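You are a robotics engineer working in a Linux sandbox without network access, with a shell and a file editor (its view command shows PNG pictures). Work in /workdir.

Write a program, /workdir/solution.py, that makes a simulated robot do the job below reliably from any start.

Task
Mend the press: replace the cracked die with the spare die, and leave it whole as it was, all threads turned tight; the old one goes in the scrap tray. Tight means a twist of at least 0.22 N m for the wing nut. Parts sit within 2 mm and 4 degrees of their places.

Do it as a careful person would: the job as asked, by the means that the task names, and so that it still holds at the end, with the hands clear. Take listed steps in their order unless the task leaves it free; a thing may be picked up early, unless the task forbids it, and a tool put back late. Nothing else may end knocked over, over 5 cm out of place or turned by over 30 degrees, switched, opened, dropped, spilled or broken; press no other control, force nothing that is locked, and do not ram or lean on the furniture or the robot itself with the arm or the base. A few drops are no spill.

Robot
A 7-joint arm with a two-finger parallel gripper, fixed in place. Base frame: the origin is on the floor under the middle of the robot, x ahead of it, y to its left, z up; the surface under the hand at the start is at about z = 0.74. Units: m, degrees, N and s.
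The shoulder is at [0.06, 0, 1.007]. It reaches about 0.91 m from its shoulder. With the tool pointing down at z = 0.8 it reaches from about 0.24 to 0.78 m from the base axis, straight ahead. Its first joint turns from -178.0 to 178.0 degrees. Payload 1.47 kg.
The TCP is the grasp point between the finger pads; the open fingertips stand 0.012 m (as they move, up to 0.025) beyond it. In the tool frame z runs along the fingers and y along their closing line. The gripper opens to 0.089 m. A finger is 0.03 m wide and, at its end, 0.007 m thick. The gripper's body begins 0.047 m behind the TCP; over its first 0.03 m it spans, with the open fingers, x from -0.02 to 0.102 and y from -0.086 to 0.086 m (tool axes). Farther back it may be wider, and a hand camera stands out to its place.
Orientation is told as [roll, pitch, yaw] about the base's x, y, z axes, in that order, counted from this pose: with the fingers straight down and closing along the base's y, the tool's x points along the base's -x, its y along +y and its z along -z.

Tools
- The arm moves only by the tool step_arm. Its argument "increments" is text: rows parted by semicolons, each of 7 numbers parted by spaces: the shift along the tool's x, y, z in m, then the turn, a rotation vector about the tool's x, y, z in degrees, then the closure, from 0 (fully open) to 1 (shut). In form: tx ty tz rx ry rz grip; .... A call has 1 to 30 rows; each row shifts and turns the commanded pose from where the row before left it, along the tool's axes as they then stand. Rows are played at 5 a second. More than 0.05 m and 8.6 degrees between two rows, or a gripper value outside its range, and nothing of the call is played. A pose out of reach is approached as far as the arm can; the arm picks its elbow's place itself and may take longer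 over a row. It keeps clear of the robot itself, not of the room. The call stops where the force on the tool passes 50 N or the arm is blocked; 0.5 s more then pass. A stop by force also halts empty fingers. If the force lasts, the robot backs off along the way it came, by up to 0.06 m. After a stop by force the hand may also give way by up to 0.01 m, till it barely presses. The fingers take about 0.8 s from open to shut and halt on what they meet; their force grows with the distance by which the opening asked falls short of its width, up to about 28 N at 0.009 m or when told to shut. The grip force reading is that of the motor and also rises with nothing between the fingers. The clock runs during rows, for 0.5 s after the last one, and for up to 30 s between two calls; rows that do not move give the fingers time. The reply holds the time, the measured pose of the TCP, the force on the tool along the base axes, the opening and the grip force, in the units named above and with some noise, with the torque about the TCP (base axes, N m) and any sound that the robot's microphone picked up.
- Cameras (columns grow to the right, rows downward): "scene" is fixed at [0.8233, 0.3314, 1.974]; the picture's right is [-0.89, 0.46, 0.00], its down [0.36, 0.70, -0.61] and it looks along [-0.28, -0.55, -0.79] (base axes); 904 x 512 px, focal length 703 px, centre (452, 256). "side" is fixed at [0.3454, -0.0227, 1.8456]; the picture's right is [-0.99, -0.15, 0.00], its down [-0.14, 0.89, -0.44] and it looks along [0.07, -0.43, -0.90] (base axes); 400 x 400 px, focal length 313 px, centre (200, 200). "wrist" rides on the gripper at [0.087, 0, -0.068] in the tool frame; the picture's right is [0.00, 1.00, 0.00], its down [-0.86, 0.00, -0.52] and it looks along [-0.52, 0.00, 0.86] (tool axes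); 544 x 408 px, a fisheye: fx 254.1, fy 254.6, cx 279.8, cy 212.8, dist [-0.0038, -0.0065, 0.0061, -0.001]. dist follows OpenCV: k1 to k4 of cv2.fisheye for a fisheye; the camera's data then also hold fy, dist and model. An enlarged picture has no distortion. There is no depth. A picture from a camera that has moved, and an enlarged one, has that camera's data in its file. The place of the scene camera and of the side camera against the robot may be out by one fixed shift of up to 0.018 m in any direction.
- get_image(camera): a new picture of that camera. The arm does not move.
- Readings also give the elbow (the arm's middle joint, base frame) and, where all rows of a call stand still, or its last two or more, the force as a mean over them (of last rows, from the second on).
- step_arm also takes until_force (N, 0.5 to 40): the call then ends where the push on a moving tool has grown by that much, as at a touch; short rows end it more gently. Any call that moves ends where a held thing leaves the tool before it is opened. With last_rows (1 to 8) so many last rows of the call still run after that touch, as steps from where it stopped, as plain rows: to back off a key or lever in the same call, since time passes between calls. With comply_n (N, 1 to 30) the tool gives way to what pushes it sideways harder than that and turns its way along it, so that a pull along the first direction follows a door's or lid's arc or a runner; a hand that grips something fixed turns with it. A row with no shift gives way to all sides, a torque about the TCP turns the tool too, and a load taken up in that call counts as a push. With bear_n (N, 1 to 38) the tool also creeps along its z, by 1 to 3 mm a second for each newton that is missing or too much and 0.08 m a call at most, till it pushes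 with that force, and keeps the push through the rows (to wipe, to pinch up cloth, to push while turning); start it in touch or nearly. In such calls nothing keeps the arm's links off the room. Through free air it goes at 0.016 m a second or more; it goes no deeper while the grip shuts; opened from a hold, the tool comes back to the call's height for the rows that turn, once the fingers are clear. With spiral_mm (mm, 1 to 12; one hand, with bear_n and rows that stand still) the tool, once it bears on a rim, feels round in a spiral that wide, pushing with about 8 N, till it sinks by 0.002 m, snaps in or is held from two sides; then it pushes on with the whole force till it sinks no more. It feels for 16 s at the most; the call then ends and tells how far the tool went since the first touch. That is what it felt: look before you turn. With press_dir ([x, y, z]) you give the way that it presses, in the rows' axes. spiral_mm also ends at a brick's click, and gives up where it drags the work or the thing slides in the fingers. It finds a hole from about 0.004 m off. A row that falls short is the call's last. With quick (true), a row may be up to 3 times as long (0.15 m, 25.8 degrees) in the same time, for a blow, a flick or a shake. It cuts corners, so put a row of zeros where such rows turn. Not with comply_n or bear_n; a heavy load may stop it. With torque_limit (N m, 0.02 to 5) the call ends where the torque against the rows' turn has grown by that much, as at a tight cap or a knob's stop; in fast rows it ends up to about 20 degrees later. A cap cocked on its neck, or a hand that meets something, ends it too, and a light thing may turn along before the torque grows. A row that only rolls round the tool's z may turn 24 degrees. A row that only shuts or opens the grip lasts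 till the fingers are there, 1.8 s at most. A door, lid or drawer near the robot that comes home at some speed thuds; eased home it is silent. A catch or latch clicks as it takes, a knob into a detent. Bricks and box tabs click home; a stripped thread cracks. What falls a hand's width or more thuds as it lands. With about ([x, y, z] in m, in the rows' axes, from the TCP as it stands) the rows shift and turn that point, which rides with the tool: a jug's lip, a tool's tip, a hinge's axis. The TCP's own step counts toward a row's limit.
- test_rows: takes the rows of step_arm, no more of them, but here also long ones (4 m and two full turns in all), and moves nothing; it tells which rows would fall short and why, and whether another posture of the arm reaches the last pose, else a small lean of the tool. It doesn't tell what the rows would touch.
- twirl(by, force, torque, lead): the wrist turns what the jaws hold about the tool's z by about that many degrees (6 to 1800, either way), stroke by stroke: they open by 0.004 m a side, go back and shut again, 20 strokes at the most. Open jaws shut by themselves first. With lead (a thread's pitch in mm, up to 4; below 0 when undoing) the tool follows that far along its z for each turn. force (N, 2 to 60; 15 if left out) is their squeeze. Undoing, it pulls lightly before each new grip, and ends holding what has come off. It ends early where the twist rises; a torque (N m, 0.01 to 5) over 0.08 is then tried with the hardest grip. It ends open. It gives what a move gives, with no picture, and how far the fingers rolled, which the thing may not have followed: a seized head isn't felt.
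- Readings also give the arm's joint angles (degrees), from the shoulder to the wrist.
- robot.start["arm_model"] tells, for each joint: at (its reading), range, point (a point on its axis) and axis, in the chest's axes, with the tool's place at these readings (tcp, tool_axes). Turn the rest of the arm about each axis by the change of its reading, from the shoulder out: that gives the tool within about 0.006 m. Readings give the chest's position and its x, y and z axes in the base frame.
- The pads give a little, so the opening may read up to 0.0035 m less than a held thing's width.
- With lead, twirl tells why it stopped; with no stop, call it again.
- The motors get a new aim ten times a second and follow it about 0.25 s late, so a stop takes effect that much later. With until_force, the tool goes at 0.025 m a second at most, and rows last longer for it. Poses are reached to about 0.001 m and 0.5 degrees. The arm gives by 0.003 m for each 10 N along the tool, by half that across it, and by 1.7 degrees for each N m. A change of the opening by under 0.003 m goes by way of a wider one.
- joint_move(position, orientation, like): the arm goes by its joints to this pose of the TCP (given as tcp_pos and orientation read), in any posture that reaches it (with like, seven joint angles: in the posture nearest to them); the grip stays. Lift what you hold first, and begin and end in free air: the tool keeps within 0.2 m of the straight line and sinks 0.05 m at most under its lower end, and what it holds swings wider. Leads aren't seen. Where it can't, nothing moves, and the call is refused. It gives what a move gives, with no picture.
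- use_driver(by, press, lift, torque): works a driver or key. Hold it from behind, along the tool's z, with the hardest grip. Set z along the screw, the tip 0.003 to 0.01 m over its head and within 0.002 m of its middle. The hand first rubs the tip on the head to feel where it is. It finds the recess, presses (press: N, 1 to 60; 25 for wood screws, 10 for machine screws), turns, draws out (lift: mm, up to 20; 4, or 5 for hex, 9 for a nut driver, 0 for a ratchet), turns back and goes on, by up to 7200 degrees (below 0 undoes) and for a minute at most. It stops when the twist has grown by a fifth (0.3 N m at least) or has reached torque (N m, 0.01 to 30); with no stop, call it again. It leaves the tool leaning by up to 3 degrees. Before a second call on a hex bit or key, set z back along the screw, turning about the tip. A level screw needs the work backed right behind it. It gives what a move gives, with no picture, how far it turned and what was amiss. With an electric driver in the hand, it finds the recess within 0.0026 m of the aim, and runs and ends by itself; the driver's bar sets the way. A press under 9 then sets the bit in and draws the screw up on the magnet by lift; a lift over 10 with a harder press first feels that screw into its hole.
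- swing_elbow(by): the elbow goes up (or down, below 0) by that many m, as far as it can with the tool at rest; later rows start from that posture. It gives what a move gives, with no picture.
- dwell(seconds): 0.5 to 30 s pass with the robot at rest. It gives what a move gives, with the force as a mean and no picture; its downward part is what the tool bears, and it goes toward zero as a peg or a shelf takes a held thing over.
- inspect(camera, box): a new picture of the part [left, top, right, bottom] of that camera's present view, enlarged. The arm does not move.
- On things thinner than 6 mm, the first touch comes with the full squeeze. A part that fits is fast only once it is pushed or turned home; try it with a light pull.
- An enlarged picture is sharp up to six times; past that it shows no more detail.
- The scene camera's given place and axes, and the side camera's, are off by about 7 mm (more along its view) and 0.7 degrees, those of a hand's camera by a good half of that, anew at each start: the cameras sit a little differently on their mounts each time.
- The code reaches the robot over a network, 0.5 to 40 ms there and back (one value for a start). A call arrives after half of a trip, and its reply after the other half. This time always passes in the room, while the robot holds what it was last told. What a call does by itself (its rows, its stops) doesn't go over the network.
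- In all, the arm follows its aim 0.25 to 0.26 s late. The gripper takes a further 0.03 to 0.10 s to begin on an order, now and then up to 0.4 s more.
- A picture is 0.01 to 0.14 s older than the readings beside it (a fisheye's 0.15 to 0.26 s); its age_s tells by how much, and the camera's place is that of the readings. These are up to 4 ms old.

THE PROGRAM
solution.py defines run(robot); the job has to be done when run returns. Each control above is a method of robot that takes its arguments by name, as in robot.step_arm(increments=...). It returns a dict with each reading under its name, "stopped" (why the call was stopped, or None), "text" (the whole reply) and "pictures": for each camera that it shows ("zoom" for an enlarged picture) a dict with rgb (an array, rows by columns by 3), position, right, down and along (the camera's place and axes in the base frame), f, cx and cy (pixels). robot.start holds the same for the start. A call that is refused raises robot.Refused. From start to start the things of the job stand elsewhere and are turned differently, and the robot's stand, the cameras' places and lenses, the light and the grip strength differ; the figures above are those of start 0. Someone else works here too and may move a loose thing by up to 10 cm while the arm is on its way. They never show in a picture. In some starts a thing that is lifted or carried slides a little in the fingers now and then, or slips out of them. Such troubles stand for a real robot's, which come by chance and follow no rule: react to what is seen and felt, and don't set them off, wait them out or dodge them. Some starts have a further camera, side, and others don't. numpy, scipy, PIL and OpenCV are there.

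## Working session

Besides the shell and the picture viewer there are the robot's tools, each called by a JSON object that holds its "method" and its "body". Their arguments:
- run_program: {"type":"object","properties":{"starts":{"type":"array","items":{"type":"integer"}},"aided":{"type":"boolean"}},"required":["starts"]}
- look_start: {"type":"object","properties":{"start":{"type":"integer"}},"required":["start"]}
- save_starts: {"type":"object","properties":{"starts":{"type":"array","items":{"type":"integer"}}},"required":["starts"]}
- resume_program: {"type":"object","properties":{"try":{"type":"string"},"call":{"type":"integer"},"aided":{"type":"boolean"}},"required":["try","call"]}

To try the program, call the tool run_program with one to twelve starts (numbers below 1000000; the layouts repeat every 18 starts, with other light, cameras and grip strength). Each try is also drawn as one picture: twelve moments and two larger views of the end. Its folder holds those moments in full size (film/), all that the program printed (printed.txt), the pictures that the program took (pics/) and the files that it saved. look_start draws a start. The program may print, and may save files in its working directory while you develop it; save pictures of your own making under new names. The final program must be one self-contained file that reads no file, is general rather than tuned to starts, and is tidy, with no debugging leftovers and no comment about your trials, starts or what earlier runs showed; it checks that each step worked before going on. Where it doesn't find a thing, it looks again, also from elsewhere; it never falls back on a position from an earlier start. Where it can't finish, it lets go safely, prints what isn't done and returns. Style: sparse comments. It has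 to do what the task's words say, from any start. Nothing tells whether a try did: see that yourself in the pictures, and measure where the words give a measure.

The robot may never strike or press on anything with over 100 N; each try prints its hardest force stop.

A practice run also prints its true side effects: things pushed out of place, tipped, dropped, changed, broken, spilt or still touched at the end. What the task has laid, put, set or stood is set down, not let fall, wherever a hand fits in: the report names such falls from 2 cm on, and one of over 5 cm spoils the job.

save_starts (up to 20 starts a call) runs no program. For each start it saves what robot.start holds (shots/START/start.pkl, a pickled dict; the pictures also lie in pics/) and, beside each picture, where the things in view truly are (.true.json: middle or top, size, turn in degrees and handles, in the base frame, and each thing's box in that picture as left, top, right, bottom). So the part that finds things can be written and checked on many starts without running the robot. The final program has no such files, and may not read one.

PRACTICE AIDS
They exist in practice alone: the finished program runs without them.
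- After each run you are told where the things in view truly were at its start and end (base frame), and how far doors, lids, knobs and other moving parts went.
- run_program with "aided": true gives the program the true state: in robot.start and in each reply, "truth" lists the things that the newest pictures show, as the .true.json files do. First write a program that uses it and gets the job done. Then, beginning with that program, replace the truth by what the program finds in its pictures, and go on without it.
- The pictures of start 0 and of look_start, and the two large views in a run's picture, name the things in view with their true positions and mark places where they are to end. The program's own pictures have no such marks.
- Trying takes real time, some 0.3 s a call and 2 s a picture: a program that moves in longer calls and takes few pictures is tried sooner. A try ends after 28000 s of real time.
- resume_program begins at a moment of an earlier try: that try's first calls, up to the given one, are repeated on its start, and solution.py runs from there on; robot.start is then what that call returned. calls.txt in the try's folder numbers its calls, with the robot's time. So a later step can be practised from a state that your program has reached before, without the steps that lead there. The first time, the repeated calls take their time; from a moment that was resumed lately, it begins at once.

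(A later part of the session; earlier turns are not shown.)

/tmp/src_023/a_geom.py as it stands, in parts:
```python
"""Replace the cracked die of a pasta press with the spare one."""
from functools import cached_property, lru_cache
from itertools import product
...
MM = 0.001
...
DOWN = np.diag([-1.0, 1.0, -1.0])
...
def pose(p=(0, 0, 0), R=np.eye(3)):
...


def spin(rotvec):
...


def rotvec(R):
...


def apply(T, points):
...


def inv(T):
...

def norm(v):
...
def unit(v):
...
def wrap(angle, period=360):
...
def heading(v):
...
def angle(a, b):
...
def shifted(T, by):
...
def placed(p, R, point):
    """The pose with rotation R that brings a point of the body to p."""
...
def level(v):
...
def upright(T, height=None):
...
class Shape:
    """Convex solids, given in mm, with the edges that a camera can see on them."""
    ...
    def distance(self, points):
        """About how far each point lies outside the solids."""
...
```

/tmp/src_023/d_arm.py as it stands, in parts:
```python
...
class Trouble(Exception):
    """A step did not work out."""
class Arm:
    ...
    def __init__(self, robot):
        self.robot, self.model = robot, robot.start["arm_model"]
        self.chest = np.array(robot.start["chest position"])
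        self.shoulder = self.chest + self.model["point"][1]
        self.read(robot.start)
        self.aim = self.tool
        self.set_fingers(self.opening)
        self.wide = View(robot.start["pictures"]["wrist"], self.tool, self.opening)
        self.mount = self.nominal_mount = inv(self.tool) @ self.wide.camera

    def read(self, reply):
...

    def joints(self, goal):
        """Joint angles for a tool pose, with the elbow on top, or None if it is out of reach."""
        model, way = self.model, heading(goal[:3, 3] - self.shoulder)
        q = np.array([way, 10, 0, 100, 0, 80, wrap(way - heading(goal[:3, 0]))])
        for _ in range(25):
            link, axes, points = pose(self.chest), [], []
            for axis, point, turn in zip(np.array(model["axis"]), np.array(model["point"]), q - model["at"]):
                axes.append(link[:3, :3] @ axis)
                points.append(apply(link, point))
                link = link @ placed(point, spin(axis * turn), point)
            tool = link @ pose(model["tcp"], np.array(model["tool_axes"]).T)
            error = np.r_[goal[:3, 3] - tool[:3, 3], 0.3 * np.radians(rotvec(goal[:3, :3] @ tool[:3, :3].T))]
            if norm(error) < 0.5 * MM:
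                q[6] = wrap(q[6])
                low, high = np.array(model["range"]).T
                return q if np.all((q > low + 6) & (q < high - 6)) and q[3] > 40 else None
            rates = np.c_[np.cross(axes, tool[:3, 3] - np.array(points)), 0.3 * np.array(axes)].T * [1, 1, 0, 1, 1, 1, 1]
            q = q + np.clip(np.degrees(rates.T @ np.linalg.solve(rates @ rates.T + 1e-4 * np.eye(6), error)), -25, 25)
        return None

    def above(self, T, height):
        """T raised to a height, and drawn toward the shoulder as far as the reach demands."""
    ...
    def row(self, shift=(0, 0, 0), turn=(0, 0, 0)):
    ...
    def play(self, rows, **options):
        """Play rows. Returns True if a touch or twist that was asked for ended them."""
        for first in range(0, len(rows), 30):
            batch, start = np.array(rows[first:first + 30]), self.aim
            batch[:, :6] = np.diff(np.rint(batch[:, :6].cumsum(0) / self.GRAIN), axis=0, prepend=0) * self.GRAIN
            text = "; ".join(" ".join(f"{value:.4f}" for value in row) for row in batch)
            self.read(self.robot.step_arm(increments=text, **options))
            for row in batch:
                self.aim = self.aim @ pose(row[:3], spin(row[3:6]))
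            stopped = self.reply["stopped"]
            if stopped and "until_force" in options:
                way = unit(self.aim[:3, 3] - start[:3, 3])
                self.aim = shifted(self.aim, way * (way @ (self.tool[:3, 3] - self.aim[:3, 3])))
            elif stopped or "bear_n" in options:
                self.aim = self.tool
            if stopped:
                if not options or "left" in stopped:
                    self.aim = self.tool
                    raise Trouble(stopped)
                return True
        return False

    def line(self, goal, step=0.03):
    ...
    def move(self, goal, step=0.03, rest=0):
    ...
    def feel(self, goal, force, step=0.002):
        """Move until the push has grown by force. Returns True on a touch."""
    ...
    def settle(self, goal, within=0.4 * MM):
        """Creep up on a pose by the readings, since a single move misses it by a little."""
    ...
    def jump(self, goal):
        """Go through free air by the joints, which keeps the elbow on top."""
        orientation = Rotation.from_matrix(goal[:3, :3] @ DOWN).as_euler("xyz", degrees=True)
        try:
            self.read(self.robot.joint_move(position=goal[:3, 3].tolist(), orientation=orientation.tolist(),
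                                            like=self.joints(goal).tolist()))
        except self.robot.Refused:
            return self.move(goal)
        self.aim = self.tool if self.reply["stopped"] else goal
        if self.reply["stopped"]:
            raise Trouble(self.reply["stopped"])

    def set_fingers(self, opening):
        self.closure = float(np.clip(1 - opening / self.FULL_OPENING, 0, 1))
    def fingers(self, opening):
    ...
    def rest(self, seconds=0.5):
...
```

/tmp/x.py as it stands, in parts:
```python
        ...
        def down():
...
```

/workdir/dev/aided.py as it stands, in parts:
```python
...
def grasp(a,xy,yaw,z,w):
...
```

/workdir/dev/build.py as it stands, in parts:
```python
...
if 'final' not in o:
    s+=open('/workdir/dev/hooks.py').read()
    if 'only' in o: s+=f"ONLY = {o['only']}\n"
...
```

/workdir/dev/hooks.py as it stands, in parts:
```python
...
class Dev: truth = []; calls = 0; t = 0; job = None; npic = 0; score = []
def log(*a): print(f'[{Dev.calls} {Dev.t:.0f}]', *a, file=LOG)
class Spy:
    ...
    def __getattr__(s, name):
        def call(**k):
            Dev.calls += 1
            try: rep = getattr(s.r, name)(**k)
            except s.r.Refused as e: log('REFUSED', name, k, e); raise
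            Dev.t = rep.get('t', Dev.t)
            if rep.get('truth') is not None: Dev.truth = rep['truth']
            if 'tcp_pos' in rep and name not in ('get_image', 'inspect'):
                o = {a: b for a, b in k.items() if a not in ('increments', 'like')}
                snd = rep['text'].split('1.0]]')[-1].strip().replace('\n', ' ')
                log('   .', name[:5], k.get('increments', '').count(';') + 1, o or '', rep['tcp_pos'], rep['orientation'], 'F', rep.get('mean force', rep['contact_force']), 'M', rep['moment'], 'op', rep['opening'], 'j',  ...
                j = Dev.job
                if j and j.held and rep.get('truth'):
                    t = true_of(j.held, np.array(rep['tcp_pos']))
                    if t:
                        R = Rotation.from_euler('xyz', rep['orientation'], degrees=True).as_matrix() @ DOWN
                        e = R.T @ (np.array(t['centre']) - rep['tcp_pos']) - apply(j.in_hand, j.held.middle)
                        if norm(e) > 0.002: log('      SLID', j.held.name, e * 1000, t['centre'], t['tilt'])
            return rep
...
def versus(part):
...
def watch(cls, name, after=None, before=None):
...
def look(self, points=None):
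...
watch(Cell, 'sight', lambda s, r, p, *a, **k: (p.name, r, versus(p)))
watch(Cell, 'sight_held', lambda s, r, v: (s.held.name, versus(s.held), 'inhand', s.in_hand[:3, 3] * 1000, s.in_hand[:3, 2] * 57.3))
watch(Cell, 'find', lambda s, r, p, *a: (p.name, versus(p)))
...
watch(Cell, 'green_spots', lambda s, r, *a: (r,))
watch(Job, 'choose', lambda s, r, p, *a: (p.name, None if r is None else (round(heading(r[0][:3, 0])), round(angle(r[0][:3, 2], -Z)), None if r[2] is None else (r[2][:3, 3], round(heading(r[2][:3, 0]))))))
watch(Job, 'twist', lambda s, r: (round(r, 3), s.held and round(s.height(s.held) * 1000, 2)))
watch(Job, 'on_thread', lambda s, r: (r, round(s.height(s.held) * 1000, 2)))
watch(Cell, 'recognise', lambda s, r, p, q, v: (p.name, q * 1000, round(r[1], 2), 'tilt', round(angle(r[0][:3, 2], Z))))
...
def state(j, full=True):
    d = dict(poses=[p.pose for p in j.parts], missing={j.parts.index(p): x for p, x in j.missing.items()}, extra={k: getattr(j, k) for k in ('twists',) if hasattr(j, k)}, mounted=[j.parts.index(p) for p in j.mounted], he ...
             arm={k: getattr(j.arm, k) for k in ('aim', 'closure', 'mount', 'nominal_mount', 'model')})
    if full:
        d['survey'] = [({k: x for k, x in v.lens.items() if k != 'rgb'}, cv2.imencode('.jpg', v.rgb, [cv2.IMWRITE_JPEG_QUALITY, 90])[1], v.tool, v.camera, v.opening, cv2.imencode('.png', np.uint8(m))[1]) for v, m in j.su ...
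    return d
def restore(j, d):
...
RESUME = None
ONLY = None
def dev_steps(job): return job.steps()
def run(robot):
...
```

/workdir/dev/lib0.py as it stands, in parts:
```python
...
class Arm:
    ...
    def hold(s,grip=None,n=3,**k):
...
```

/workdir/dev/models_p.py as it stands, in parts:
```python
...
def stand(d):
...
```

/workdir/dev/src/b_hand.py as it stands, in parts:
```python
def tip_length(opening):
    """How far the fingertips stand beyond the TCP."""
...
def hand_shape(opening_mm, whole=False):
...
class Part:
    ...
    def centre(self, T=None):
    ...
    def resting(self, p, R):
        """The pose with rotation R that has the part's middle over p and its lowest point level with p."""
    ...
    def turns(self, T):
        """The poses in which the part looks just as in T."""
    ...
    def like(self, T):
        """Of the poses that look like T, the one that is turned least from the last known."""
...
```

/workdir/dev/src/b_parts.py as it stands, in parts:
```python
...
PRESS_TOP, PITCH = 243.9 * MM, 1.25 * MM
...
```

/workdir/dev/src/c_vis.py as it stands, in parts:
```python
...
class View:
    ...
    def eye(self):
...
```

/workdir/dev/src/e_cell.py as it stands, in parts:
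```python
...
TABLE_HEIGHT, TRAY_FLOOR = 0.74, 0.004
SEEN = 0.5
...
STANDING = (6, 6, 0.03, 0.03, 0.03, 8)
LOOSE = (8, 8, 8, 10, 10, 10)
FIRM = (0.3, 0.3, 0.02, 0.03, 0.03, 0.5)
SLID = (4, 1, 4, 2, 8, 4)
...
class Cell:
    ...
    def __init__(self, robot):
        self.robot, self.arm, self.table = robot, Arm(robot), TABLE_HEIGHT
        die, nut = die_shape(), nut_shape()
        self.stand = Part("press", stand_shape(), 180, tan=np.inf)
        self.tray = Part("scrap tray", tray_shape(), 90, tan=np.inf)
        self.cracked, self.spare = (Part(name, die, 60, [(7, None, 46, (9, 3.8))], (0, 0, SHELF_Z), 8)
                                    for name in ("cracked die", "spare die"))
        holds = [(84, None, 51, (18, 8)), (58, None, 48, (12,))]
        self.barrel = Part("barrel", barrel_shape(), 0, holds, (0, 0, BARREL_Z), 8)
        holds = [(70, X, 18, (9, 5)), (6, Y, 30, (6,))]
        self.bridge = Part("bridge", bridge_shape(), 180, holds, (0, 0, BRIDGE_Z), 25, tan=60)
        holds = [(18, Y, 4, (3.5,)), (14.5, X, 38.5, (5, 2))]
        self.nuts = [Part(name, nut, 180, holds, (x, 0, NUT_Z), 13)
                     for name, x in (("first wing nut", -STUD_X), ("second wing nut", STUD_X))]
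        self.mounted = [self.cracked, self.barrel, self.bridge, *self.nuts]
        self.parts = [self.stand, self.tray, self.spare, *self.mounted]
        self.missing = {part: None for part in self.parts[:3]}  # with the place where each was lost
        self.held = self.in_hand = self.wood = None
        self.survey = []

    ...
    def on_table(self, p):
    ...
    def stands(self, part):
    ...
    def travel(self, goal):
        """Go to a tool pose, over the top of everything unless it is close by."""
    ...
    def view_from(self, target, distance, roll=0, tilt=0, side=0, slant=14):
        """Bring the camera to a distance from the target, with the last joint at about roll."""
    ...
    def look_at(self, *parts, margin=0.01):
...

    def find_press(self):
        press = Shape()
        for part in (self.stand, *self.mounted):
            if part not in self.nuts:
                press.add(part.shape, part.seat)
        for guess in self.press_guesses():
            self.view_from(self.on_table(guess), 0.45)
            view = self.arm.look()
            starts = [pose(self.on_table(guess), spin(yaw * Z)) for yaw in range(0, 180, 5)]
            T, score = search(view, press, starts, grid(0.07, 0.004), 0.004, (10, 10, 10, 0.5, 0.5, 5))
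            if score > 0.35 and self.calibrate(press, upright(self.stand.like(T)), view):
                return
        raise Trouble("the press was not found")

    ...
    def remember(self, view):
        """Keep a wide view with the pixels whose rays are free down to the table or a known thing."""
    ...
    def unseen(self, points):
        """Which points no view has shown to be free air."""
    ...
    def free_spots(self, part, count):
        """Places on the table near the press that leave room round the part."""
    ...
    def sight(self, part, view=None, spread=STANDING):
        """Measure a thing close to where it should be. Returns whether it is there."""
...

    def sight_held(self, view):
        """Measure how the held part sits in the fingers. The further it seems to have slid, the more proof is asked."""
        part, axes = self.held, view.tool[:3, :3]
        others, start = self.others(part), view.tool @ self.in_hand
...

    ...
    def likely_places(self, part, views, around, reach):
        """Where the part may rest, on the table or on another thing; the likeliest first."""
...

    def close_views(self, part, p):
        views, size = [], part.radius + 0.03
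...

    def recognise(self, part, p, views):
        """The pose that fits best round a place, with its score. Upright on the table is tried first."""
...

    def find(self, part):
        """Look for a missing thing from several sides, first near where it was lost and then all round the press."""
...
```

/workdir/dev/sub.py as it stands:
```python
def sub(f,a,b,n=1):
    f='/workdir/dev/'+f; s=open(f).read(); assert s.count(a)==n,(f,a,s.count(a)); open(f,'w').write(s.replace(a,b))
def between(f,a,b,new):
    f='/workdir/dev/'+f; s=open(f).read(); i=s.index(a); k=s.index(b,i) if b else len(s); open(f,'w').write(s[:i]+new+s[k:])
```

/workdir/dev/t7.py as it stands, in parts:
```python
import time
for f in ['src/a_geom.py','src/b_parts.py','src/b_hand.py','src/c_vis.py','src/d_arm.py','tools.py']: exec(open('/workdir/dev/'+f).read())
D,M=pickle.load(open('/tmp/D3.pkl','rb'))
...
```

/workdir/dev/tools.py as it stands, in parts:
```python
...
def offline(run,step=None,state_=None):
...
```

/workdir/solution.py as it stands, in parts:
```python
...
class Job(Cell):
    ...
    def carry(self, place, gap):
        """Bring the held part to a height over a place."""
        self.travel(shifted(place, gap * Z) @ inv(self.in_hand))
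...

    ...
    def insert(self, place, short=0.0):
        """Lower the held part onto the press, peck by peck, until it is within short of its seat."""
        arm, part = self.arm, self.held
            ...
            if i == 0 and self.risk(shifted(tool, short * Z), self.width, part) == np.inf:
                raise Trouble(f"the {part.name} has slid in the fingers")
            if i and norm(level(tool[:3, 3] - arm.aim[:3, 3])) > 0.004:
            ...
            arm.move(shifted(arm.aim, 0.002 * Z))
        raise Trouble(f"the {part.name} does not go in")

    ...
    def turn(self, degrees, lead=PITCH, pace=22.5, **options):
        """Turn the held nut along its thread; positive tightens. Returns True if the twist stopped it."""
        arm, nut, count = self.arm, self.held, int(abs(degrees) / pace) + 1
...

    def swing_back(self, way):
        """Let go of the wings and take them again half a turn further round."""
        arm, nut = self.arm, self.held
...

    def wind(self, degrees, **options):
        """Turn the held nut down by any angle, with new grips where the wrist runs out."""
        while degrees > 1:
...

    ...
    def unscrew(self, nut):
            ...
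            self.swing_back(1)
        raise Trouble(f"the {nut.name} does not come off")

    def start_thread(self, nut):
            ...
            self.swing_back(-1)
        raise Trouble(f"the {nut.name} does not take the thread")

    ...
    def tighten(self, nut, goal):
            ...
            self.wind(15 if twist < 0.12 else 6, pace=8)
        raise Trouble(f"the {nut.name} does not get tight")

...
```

```bash
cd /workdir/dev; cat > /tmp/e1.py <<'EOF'
exec(open('sub.py').read())
# ---- arm
sub('src/d_arm.py', """        self.read(robot.start)
        self.aim = self.tool
""", """        self.read(robot.start)
        self.aim = self.held_at = self.tool
        self.hold = None  # the opening while the fingers hold something
""")
sub('src/d_arm.py', """    def joints(self, goal):""", """    def check_hold(self):
        if self.hold and self.opening < max(self.hold - 5 * MM, 1.5 * MM):
            raise Trouble("the part has slipped")
        self.held_at = self.tool

    def joints(self, goal):""")
sub('src/d_arm.py', """            elif stopped or "bear_n" in options:
                self.aim = self.tool
            if stopped:
                if not options or "left" in stopped:
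                    self.aim = self.tool
                    raise Trouble(stopped)
                return True
        return False
""", """            elif stopped:
                self.aim = self.tool
            if stopped and (not options or "left" in stopped):
                self.aim = self.tool
                raise Trouble(stopped)
            self.check_hold()
            if stopped:
                return True
        return False
""")
sub('src/d_arm.py', """            raise Trouble(self.reply["stopped"])
""", """            raise Trouble(self.reply["stopped"])
        self.check_hold()
""")
# ---- cell
between('src/e_cell.py', "    def sight_held(self, view):", "    def sight_held(self, view):", """    def confirm(self, part, spread=STANDING):
        \"\"\"Sight a thing from here, or else from other sides; if it is not there, it counts as missing.\"\"\"
        if not self.sight(part, spread=spread):
            if not any(self.sight(part, view, spread) for view in self.close_views(part, part.centre(), (-70, 70))):
                self.lose(part)

    def lose(self, part):
        self.missing[self.stand if part in self.mounted else part] = part.centre()
        raise Trouble(f"the {part.name} is not where it should be")

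""")
between('src/e_cell.py', "    def close_views(self, part, p):", "    def recognise(", """    def close_views(self, part, p, rolls=(-120, 0, 120)):
        for roll in rolls:
            self.view_from(p, 0.3, roll, slant=22)
            yield self.arm.look(p + (part.radius + 0.03) * np.vstack([np.eye(3), -np.eye(3)]))

""")
between('src/e_cell.py', "    def find(self, part):", None, """    def guesses(self, part):
        \"\"\"Places to try for a missing thing: first where it was lost, then all round the press.\"\"\"
        press, lost, seat = self.stand.pose[:3, 3], self.missing[part], part.centre(self.seat(part))
        targets = [press + spin(way * Z) @ X * 0.25 for way in range(0, 360, 60)]
        if lost is None:
            yield from self.likely_places(part, [view for view, _ in self.survey], press, 0.35)
        else:
            targets = [lost, press, *sorted(targets, key=lambda target: norm(target - lost))]
            if part.holds and norm(level(lost - seat)) < 0.02:
                yield seat + 0.4 * part.entry * Z
        for target in targets:
            views = []
            for roll in (-120, 0, 120):
                self.view_from(self.on_table(target), 0.42, roll)
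                views.append(self.arm.look())
            yield from self.likely_places(part, views, target, 0.15)

    def find(self, part):
        tried = []
        for p in self.guesses(part):
            if all(norm(p - before) > 0.015 for before in tried):
                tried.append(p)
                T, score = self.recognise(part, p, self.close_views(part, p))
                if score > SEEN:
                    part.pose = part.like(T)
                    if self.stands(part):
                        part.pose = upright(part.pose, self.table + part.foot)
                    del self.missing[part]
                    return self.remember(self.arm.look())
        raise Trouble(f"the {part.name} was not found")
""")
sub('src/e_cell.py', "holds = [(18, Y, 4, (3.5,)), (14.5, X, 38.5, (5, 2))]", "holds = [(18, Y, 4, (3.5,)), (14.5, X, 38.5, (5, 3.5, 2))]")
EOF
python3 /tmp/e1.py
cat > src/f_job.py <<'EOF'

# ---------------------------------------------------------------- handling

FINGER_ROOM = 0.018
MOST_LEAN = 62


class Handler(Cell):
    """Picks things up and puts them down."""

    def __init__(self, robot):
        super().__init__(robot)
        self.width, self.bad_spots = 0, []

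    def grasps(self, part):
        """Ways to grip the part where it is, as (cost, tool pose, width). The plain grip from above costs nothing."""
        R, found = part.pose[:3, :3], []
        for rank, (height, axis, width, depths) in enumerate(part.holds):
            if axis is None:
                first = R[:, 0] if abs(R[2, 2]) > 0.98 else unit(np.cross(R[:, 2], Z))
                lines = [spin(a * R[:, 2]) @ first for a in np.arange(0, 360, 7.5)]
            else:
                lines = [R @ axis, -R @ axis]
                lines += [unit(level(line)) for line in lines if 0.05 < abs(line[2]) < 0.4]
            for line, tilt in product(lines, range(-60, 61, 15)):
                ahead = unit(np.cross(line, -Z))
                axes = np.array([ahead, line, np.cross(ahead, line)]).T @ spin(tilt * Y)
                lean, askew = angle(axes[:, 2], -Z), angle(axes[:, 2], -R[:, 2])
                for (k, depth), side in product(enumerate(depths), (0, -10, 10)) if lean < MOST_LEAN else ():
                    pads = side * MM * X + (tip_length(width * MM) - depth * MM) * Z
                    cost = (lean / 6) ** 2 + (askew / 6) ** 2 + 30 * rank + 20 * k + 3 * abs(side)
                    found.append((cost, placed(apply(part.pose, height * MM * Z), axes, pads), width * MM))
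        return sorted(found, key=lambda grasp: grasp[0])

    def hover(self, tool, part, T=None):
        """The tool pose drawn back until the fingertips are clear of the part."""
        return tool @ pose((apply(inv(tool), part.skin(T))[:, 2].min() - 0.05) * Z)

    def risk(self, tool, width, part, T):
        """What speaks against the hand being at this pose with the part at T; infinite if it cannot be there."""
        closed, opened = (hand_shape(round((width + room) / MM), True) for room in (0.004, FINGER_ROOM))
        skin, hover = apply(tool, np.vstack([closed.skin, opened.skin])), self.hover(tool, part, T)
        if angle(tool[:3, 2], -Z) > MOST_LEAN or skin[:, 2].min() < self.table + 1.2 * MM:
            return np.inf
        back = hover[:3, 3] - tool[:3, 3]
        path = [0 * Z, 0.15 * back, 0.4 * back, back, back + 0.05 * Z, back + 0.12 * Z]
        near = [other for other in self.known(part) if norm(level(other.centre() - tool[:3, 3])) < 0.35]
        points = np.vstack([np.zeros((1, 3)), *[other.skin() for other in near]])
        room = np.minimum(*(hand.distance(apply(inv(tool), points)) for hand in (closed, opened)))
        if room.min() < 0.6 * MM or any(other.shape.distance(apply(inv(other.pose), skin)).min() < 0.6 * MM for other in near):
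            return np.inf
        if part is not self.held and closed.distance(apply(inv(tool), part.skin(T))).min() < 0:
            return np.inf
        passed = points if part is self.held else np.vstack([points, part.skin(T)])
        q = self.arm.joints(tool)
        if q is None or self.arm.joints(hover) is None or any(opened.distance(apply(inv(tool), passed - d)).min() < 0 for d in path):
            return np.inf
        tight = max(0, 3 - room[points[:, 2] > skin[:, 2].min()].min(initial=1) / 0.005)
        return (q[6] / 130) ** 2 + 3 * tight ** 2 + 8 * self.unseen(skin[skin[:, 2] < self.table + 0.28]).mean()

    def choose(self, part, grasps, places):
        """The best of the grasps with the best of the places, both sorted by cost, as (tool pose, width, place)."""
        risks, best, choice = {}, np.inf, None

        def risk(tool, width, T):
            key = (*np.round(tool[:3].ravel() * 200), width)
            if key not in risks:
                risks[key] = self.risk(tool, width, part, T)
            return risks[key]

        for cost, tool, width in grasps:
            if cost >= best or len(risks) > 3000:
                break
            cost += 0 if part is self.held else risk(tool, width, part.pose)
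            for extra, place in places:
                if cost + extra >= best:
                    break
                total = cost + extra + risk(place @ inv(part.pose) @ tool, width, place)
                if total < best:
                    best, choice = total, (tool, width, place)
        return choice

    def take_hold(self, part):
        arm = self.arm
        arm.fingers(0)
        if arm.opening < 1.5 * MM or not -4 * MM < arm.opening - self.width < 3.5 * MM:
            arm.fingers(self.width + FINGER_ROOM)
            self.lose(part)
        self.held, self.in_hand, arm.hold = part, inv(arm.tool) @ part.pose, arm.opening

    def grip(self, part, places=None, plain=False):
        """Close the fingers on the part. Returns which of the places this grasp suits, if any."""
        arm = self.arm
        for _ in range(4):
            grasps = [grasp for grasp in self.grasps(part) if grasp[0] < 0.1 or not plain]
            suited = places and self.choose(part, grasps, places)
            choice = suited or self.choose(part, self.grasps(part) if places else grasps, [(0, part.pose)])
            if choice is None:
                self.lose(part)
            tool, self.width, place = choice
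            arm.fingers(self.width + FINGER_ROOM)
            self.travel(self.hover(tool, part))
            before = part.pose
            self.confirm(part, STANDING if angle(before[:3, 2], Z) < 0.1 else LYING)
            if norm(part.centre() - part.centre(before)) < 0.004:
                break
        tool = part.pose @ inv(before) @ tool
        self.travel(self.hover(tool, part))
        if arm.feel(tool, 5, 0.005) and norm(arm.tool[:3, 3] - tool[:3, 3]) > 1.5 * MM:
            self.lose(part)
        arm.settle(tool, 0.7 * MM)
        self.take_hold(part)
        contact = apply(self.in_hand, np.outer([hold[0] for hold in part.holds if hold[2] * MM == self.width], MM * Z))
        self.in_hand[1, 3] -= contact[0, 1]
        return place if suited else None

    def lift(self):
        arm, part = self.arm, self.held
        if arm.feel(shifted(arm.aim, (part.entry + 0.01) * Z), 14, 0.004):
            self.release()
            self.lose(part)
        if part in self.mounted:
            self.mounted.remove(part)

    def carry(self, place, gap):
        """Bring the held part to a height over a place."""
        self.travel(shifted(place, gap * Z) @ inv(self.in_hand))

    def let_go(self):
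        if self.held not in self.mounted:
            self.held.pose = self.arm.tool @ self.in_hand
        self.held = self.arm.hold = None
        self.arm.set_fingers(self.width + FINGER_ROOM)

    def release(self):
        arm, part = self.arm, self.held
        self.let_go()
        arm.play([arm.row()] * 2)
        arm.move(self.hover(arm.aim, part), 0.015, rest=1)

    def parking(self, part):
        """Places for the held part, by cost. One that is held askew may be set down leaning, or on its side."""
        spots = [(40 + i / 2, spot) for i, spot in enumerate(self.free_spots(part, 10))]
        if part is self.cracked and self.tray not in self.missing:
            spots.append((0, apply(self.tray.pose, TRAY_FLOOR * Z)))
        approach, places = self.in_hand[2, :3], []
        for lean in (0, 10, 20, 30, 40, 90) if angle(approach, -Z) > 20 else (0,):
            R = spin(lean * unit(np.cross(approach, -Z)))
            for (cost, spot), yaw in product(spots, range(0, 360, 30)):
                cost += 20 * sum(norm(spot - bad) < 0.06 for bad in self.bad_spots)
                places.append((cost + 0.15 * lean ** 2, part.resting(spot, spin(yaw * Z) @ R)))
        return sorted(places, key=lambda pair: pair[0])

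    def in_tray(self, p):
        return np.abs(apply(inv(self.tray.pose), p)).max() < 0.055

    def set_down(self):
        """Stand the held part on the table, or the cracked die in the tray."""
        arm, part = self.arm, self.held
        part.pose = arm.tool @ self.in_hand
        choice = self.choose(part, [(0, arm.tool, self.width)], self.parking(part))
        if choice is None:
            raise Trouble(f"there is no room for the {part.name}")
        place, tray = choice[2], self.tray.pose
        self.carry(place, 0.05)
        if self.in_tray(part.centre(place)):
            self.confirm(self.tray)
            place = self.tray.pose @ inv(tray) @ place
            self.carry(place, 0.05)
        self.sight_held(self.look_at(part))
        spot = level(part.centre(place)) + part.skin(place)[:, 2].min() * Z
        if self.risk(place @ inv(self.in_hand), self.width, part, place) == np.inf:
            place = part.resting(spot, part.pose[:3, :3])
        tool = place @ inv(self.in_hand)
        arm.move(shifted(tool, (arm.aim[2, 3] - tool[2, 3]) * Z))
        if not arm.feel(shifted(tool, 0.012 * Z), 3, 0.005):
            arm.feel(shifted(tool, -0.008 * Z), 2.5)
        if arm.tool[2, 3] > tool[2, 3] + 0.015:
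            self.bad_spots.append(spot)
            raise Trouble(f"something is in the way of the {part.name}")
        self.release()
        part.pose = upright(part.pose, spot[2] + part.foot)
        self.confirm(part)

    def insert(self, place, short=0.0):
        """Lower the held part onto the press, peck by peck, until it is within short of its seat."""
        arm, part = self.arm, self.held
        on_stand, gap = inv(self.stand.pose) @ place, part.entry
        self.carry(place, gap + 0.02)
        rings = [(r, 360 * k / n) for r, n in ((0, 2), (0.6, 4), (1.2, 6)) for k in range(n)]
        for i, (radius, way) in enumerate(rings):
            if i in (0, 1, 6):
                view = self.look_at(part, self.stand, margin=0)
                self.sight_held(view)
                self.sight(self.stand, view)
            place = shifted(self.stand.pose @ on_stand, radius * MM * spin(way * Z) @ unit(level(arm.tool[:3, 0])))
            tool = place @ inv(self.in_hand)
            if i == 0 and self.risk(shifted(tool, short * Z), self.width, part, place) == np.inf:
                raise Trouble(f"the {part.name} has slid in the fingers")
            if i and norm(level(tool[:3, 3] - arm.aim[:3, 3])) > 0.004:
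                gap = part.entry
                arm.move(shifted(arm.aim, 0.02 * Z))
            arm.move(shifted(tool, (arm.aim[2, 3] - tool[2, 3]) * Z), rest=1)
            ready = shifted(tool, (gap + 0.002) * Z)
            if arm.aim[2, 3] < ready[2, 3] + 0.002 or not arm.feel(ready, 3):
                arm.settle(ready)
                arm.feel(shifted(arm.aim, -(gap + 0.006) * Z), 3)
            gap = arm.tool[2, 3] - tool[2, 3]
            if gap < short + 0.0018:
                return
            arm.move(shifted(arm.aim, 0.002 * Z))
        raise Trouble(f"the {part.name} does not go in")


# ------------------------------------------------------------------ the job

THREAD_START = 7.3 * MM
SWING = 90
SNUG, TIGHT = 0.1, 0.3


class Job(Handler):

    def __init__(self, robot):
        super().__init__(robot)
        self.scrapped = False
        # The bridge rocks on the barrel, so the nuts are drawn up in turn.
        self.twists = [(1, SNUG), (0, TIGHT), (1, TIGHT), (0, TIGHT)]

    # Threads

    def height(self, nut):
        return nut.pose[2, 3] - self.seat(nut)[2, 3]

    def on_stud(self, nut, height):
        return pose(self.seat(nut)[:3, 3] + height * Z, spin(heading(nut.pose[:3, 0]) * Z))

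    def wrist_angle(self):
        return self.arm.reply["joint angles"][6]

    def turn(self, degrees, lead=PITCH, pace=22.5, **options):
        """Turn the held nut along its thread; positive tightens. Returns True if the twist stopped it."""
        arm, nut, count = self.arm, self.held, int(abs(degrees) / pace) + 1
        axis = self.in_hand if pace <= 8 else pose(R=DOWN)  # only a pure roll may go faster
        step = axis @ pose(-lead * degrees / 360 / count * Z, spin(-degrees / count * Z)) @ inv(axis)
        before = heading(arm.tool[:3, 0])
        stopped = arm.play([arm.row(step[:3, 3], rotvec(step[:3, :3]))] * count, **options)
        done = wrap(before - heading(arm.tool[:3, 0]) - degrees / 2) + degrees / 2
        nut.pose = nut.pose @ pose(-lead * done / 360 * Z, spin(-done * Z))
        return stopped

    def swing_back(self, way):
        """Let go of the wings and take them again half a turn further round."""
        arm, nut, known = self.arm, self.held, self.held.pose
        self.let_go()
        nut.pose = known
        arm.play([arm.row(), arm.row(-0.012 * Z), arm.row()] + [arm.row(turn=way * 22.5 * Z)] * 8)
        tool = max((tool for cost, tool, _ in self.grasps(nut) if cost < 0.1), key=lambda tool: tool[:3, 0] @ arm.aim[:3, 0])
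        arm.play([arm.row()] + arm.line(tool, 0.007))
        self.take_hold(nut)

    def wind(self, degrees, **options):
        """Turn the held nut down by any angle, with new grips where the wrist runs out."""
        while degrees > 1:
            if SWING - self.wrist_angle() < min(degrees, 20):
                self.swing_back(-1)
            stroke = min(degrees, max(SWING - self.wrist_angle(), 20))
            if self.turn(stroke, **options):
                return
            degrees -= stroke

    def comes_up(self, undo=0):
        """Pull lightly on the held nut while undoing it by some degrees, and see whether the hand rises."""
        arm = self.arm
        low = arm.tool[2, 3]
        arm.move(shifted(arm.aim, (low + 0.0042 - arm.aim[2, 3]) * Z), rest=2)
        if arm.tool[2, 3] - low < 0.002 and undo > 0:
            self.turn(-undo, pace=12, torque_limit=0.2)
        if arm.tool[2, 3] - low > 0.0022:
            return True
        arm.move(shifted(arm.aim, (arm.tool[2, 3] - 0.0003 - arm.aim[2, 3]) * Z))
        return False

    def unscrew(self, nut):
        nut.pose = self.on_stud(nut, self.height(nut))
        self.grip(nut, plain=True)
        for _ in range(20):
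            stroke = max(SWING + self.wrist_angle(), 0)
            if nut in self.mounted and self.height(nut) < THREAD_START - 0.002:
                self.turn(-stroke)
            elif self.comes_up(stroke):
                return
            self.swing_back(1)
        raise Trouble(f"the {nut.name} does not come off")

    def start_thread(self, nut):
        """Turn the nut forward under a light push, until it holds."""
        arm = self.arm
        nut.pose = arm.tool @ self.in_hand
        for _ in range(3):
            nut.pose = self.on_stud(nut, THREAD_START)
            self.turn(max(SWING - self.wrist_angle(), 60), pace=8, torque_limit=0.2)
            if not self.comes_up():
                return
            self.turn(-SWING - self.wrist_angle(), 0, 8, torque_limit=0.15)
            arm.feel(shifted(arm.aim, -0.009 * Z), 3)
        raise Trouble(f"the {nut.name} does not take the thread")

    def screw_on(self, nut):
        self.start_thread(nut)
        self.mounted.append(nut)
        self.swing_back(-1)
        gap = 0.2 * MM if nut is self.nuts[0] else 0.4 * MM
        self.wind(360 * (self.height(nut) - gap) / PITCH, torque_limit=0.2)
        self.release()
        if self.height(nut) > 0.002:
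            self.clear_away(nut)

    def twist(self):
        moments = []
        for _ in range(4):
            self.arm.rest()
            moments.append(self.arm.reply["moment"][2])
        return np.mean(moments)

    # Steps

    def clear_away(self, part):
        """Take a part from wherever it is and stand it on the table, or the cracked die in the tray."""
        if part is not self.held:
            off = inv(self.seat(part)) @ part.pose
            if part in self.nuts and norm(off[:2, 3]) < 0.003 and -0.003 < off[2, 3] < 0.01 and angle(off[:3, 2], Z) < 10:
                self.unscrew(part)
            else:
                self.grip(part)
            self.lift()
        self.set_down()
        self.scrapped |= part is self.cracked and self.in_tray(part.centre())

    def put_on(self, part):
        if part in self.nuts:
            seats = [(0, self.seat(part) @ pose(R=spin(yaw * Z))) for yaw in range(0, 360, 30)]
        else:
            seats = [(0 if i == 0 or part is self.spare else 10, T) for i, T in enumerate(part.turns(self.seat(part)))]
        place = self.grip(part, seats, plain=part in self.nuts)
        self.lift()
        if place is None:
            return self.set_down()
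        if part in self.nuts:
            self.insert(place, THREAD_START)
            return self.screw_on(part)
        self.insert(place)
        self.release()
        part.pose = upright(part.pose, place[2, 3])
        self.confirm(part)
        if norm(part.pose[:3, 3] - self.seat(part)[:3, 3]) > 0.003:
            self.lose(part)
        part.pose = pose(self.seat(part)[:3, 3], part.pose[:3, :3])
        self.mounted.append(part)

    def tighten(self, nut):
        arm, idle, goal = self.arm, self.twist(), self.twists[0][1]
        self.grip(nut, plain=True)
        for _ in range(70):
            twist = arm.reply["moment"][2] - idle
            if twist > goal and self.twist() - idle > goal:
                self.twists.pop(0)
                return self.release()
            self.wind(15 if twist < 0.12 else 6, pace=8)
        raise Trouble(f"the {nut.name} does not get tight")

    def next_step(self):
        """What is to be done now, as (method, part), or None at the end."""
        if self.held:
            return self.clear_away, self.held
        for part in self.parts:
            if part in self.missing:
                return self.find_press if part is self.stand else self.find, part
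        for part in self.parts[2:]:
            if part not in self.mounted and not (self.scrapped if part is self.cracked else self.stands(part)):
                return self.clear_away, part
        if not self.scrapped:
            return self.clear_away, self.mounted[-1]
        for part in (self.spare, self.barrel, self.bridge, *self.nuts):
            if part not in self.mounted:
                return self.put_on, part
        return (self.tighten, self.nuts[self.twists[0][0]]) if self.twists else None

    def recover(self):
        """Find out what is left in the fingers, and get clear of the work."""
        arm, part = self.arm, self.held
        arm.rest(1)
        if part and arm.opening < 1.5 * MM:
            if part in self.mounted:
                self.mounted.remove(part)
            self.missing[part] = (part.centre(arm.held_at @ self.in_hand) + part.centre(arm.tool @ self.in_hand)) / 2
            self.held = arm.hold = None
        elif part in self.mounted:
            self.release()
        elif part:
            arm.hold = arm.opening
        goal = shifted(arm.tool, 0.05 * (Z if self.held else -arm.tool[:3, 2]))
        if arm.joints(goal) is not None and arm.feel(goal, 14, 0.005) and self.held:
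            self.release()
            self.missing[part] = part.centre()

    def work(self):
        patience = Counter()
        while (step := self.next_step()) and patience[step] < 12:
            patience[step] += 1
            if not self.attempt(*step):
                patience[step] += 1
                any(self.attempt(self.recover) for _ in range(2))

    def attempt(self, step, *parts):
        try:
            step(*parts)
        except (Trouble, self.robot.Refused, ValueError) as trouble:
            print(f"{step.__name__}: {trouble}"[:90])
            return False
        return True

    def withdraw(self):
        arm, part = self.arm, self.held
        if part:
            arm.feel(shifted(arm.aim, (self.table - arm.aim[2, 3]) * Z), 3, 0.005)
            self.release()
        goal = arm.above(arm.aim, self.table + 0.36)
        if goal is not None:
            arm.move(goal)

    def left_undone(self):
        undone = [] if self.scrapped else ["the cracked die is not in the scrap tray"]
        undone += [f"the {part.name} is not on the press"
                   for part in (self.spare, self.barrel, self.bridge, *self.nuts) if part not in self.mounted]
        return undone + ["the wing nuts are not tight"] * bool(self.twists and self.cracked not in self.mounted)


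def run(robot):
    job = Job(robot)
    job.work()
    job.attempt(job.withdraw)
    undone = job.left_undone()
    print("Not done: " + "; ".join(undone) if undone else "The press is mended.")
EOF
cat > /tmp/e2.py <<'EOF'
exec(open('sub.py').read())
sub('src/a_geom.py', "from functools import", "from collections import Counter\nfrom functools import")
sub('src/e_cell.py', "FIRM = (", "LYING = (6, 6, 1, 3, 3, 8)\nFIRM = (")
sub('src/e_cell.py', "    def find_press(self):\n        press = Shape()\n        for part in (self.stand, *self.mounted):", "    def find_press(self, stand):\n        press = Shape()\n        for part in (stand, *self.mounted):")
sub('src/e_cell.py', "upright(self.stand.like(T)), view)", "upright(stand.like(T)), view)")
between('hooks.py', "def dev_steps(job)", None, '''Dev.step = 0
class Abort(BaseException): pass
_next = Job.next_step
def next_step(self):
    s = _next(self)
    pickle.dump({**state(self), 'step': Dev.step, 'calls': Dev.calls}, open(f'state{Dev.step}.pkl', 'wb'))
    if s: log('=====', Dev.step, s[0].__name__, s[1].name)
    if Dev.step == ONLY or Dev.t > LIMIT: raise Abort('limit')
    Dev.step += 1
    return s
Job.next_step = next_step
def attempt(self, step, *parts):
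    try: step(*parts)
    except (Trouble, self.robot.Refused) as e:
        log('TROUBLE', step.__name__, str(e)[:100], '<', ' '.join(f.name for f in traceback.extract_tb(e.__traceback__)[1:] if f.name != 'g'))
        Dev.troubles += 1
        if 'not found' in str(e): raise Abort(str(e))
        return False
    return True
Job.attempt = attempt
Dev.troubles = 0
LIMIT = 2600
def after(job): pass
def run(robot):
    spy = Spy(robot)
    if RESUME:
        d = pickle.loads(zlib.decompress(base64.b85decode(RESUME))); Dev.step = d['step']; Dev.calls = d['calls']
        spy.start = {**robot.start, 'arm_model': d['arm']['model'], 'pictures': {'wrist': {**d['survey'][0][0], 'rgb': np.zeros((408, 544, 3), np.uint8)}}}
    job = Dev.job = Job(spy)
    if RESUME: restore(job, d)
    try:
        job.work(); after(job); job.withdraw()
        print('end', job.left_undone(), Dev.troubles, Dev.calls, Dev.t)
    except (Exception, Abort) as e:
        log(traceback.format_exc()); print('FAILED step', Dev.step, repr(e)[:100], Dev.calls, Dev.t)
''')
sub('hooks.py', "for k in ('twists',)", "for k in ('twists', 'scrapped', 'bad_spots')")
sub('hooks.py', "for k in ('aim', 'closure',", "for k in ('aim', 'hold', 'held_at', 'closure',")
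sub('hooks.py', "watch(Job, 'on_thread', lambda s, r: (r,", "watch(Job, 'comes_up', lambda s, r, *a: (r, a,")
sub('hooks.py', "watch(Job, 'choose', lambda s, r, p, *a: (p.name, None if r is None else (round(heading(r[0][:3, 0])), round(angle(r[0][:3, 2], -Z)), None if r[2] is None else (r[2][:3, 3], round(heading(r[2][:3, 0]))))))",
 "watch(Handler, 'choose', lambda s, r, p, *a: (p.name, None if r is None else (round(heading(r[0][:3, 0])), 'lean', round(angle(r[0][:3, 2], -Z)), 'w', r[1], 'tcp', (inv(p.pose) @ r[0])[:3, 3] * 1000, r[2][:3, 3] * 1000, round(heading(r[2][:3, 0])), round(angle(r[2][:3, 2], Z)))))")
sub('hooks.py', "(s.held.name, versus(s.held), 'inhand'", "(s.held.name, r, versus(s.held), 'inhand'")
EOF
python3 /tmp/e2.py; cat > /tmp/t.py <<'EOF'
exec(open('/workdir/dev/env.py').read())
import glob
for run in ('023_start111','023_start110','023_start103'):
    fs=sorted(int(f.split('state')[1][:-4]) for f in glob.glob(f'/workdir/runs/{run}/state*.pkl')); print(run,fs)
    for k in fs[1:]:
        j=offline(run,k); j.scrapped = j.cracked not in j.mounted
        s=Job.__mro__[0]; st=_next(j); part=st[1]; print(k,st[0].__name__,part.name)
        t0=time.time(); g=j.grasps(part); t1=time.time()
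        if st[0].__name__=='put_on':
            seats = [(0 if i == 0 or part is j.spare else 10, T) for i, T in enumerate(part.turns(j.seat(part)))] if part not in j.nuts else [(0, j.seat(part) @ pose(R=spin(yaw * Z))) for yaw in range(0, 360, 30)]
            c=j.choose(part,g,seats)
        else:
            c=j.choose(part,g,[(0,part.pose)])
            j.held=part; j.in_hand=inv(c[0])@part.pose; j.mounted.remove(part)
            j.choose(part,[(0,c[0],c[1])],j.parking(part))
    break
EOF
python3 /tmp/t.py
```

```text
023_start111 [0, 1, 2, 3, 4]
1 clear_away second wing nut
choose second wing nut (45, 'lean', 0, 'w', 0.004, 'tcp', array([ 0. ,  0. , 38.9]), array([ 515.99, -438.52,  918.  ]), 45, 0) (0.1s) []
choose second wing nut (45, 'lean', 0, 'w', 0.004, 'tcp', array([ 0. ,  0. , 38.9]), array([ 353.62, -371.  ,  740.  ]), -60, 0) (0.6s) []
2 clear_away second wing nut
choose second wing nut (45, 'lean', 0, 'w', 0.004, 'tcp', array([ 0. ,  0. , 38.9]), array([ 515.99, -438.52,  918.  ]), 45, 0) (0.1s) []
choose second wing nut (45, 'lean', 0, 'w', 0.004, 'tcp', array([ 0. ,  0. , 38.9]), array([ 293.62, -431.  ,  740.  ]), -90, 0) (0.6s) []
3 clear_away bridge
choose bridge (-45, 'lean', 0, 'w', 0.018000000000000002, 'tcp', array([-0.  ,  0.  , 85.45]), array([ 473.62, -481.  ,  906.  ]), 45, 0) (0.0s) []
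choose bridge (-45, 'lean', 0, 'w', 0.018000000000000002, 'tcp', array([-0.  ,  0.  , 85.45]), array([ 603.62, -191.  ,  758.  ]), 60, 0) (0.4s) []
4 clear_away barrel
choose barrel (-82, 'lean', 0, 'w', 0.051000000000000004, 'tcp', array([-0.  ,  0.  , 88.41]), array([ 473.62, -481.  ,  818.  ]), 45, 0) (1.1s) []
choose barrel (-82, 'lean', 0, 'w', 0.051000000000000004, 'tcp', array([-0.  ,  0.  , 88.41]), array([ 343.62, -421.  ,  740.  ]), 90, 0) (0.3s) []
```

```bash
cd /workdir/dev; cat > /tmp/e.py <<'EOF'
exec(open('sub.py').read())
sub('src/f_job.py', """            nut.pose = self.on_stud(nut, THREAD_START)
            self.turn(max""", """            nut.pose = self.on_stud(nut, THREAD_START)
            arm.move(shifted(arm.aim, -0.0015 * Z))
            self.turn(max""")
EOF
python3 /tmp/e.py; python3 build.py; wc -l ../solution.py
```

```text
1546 ../solution.py
```

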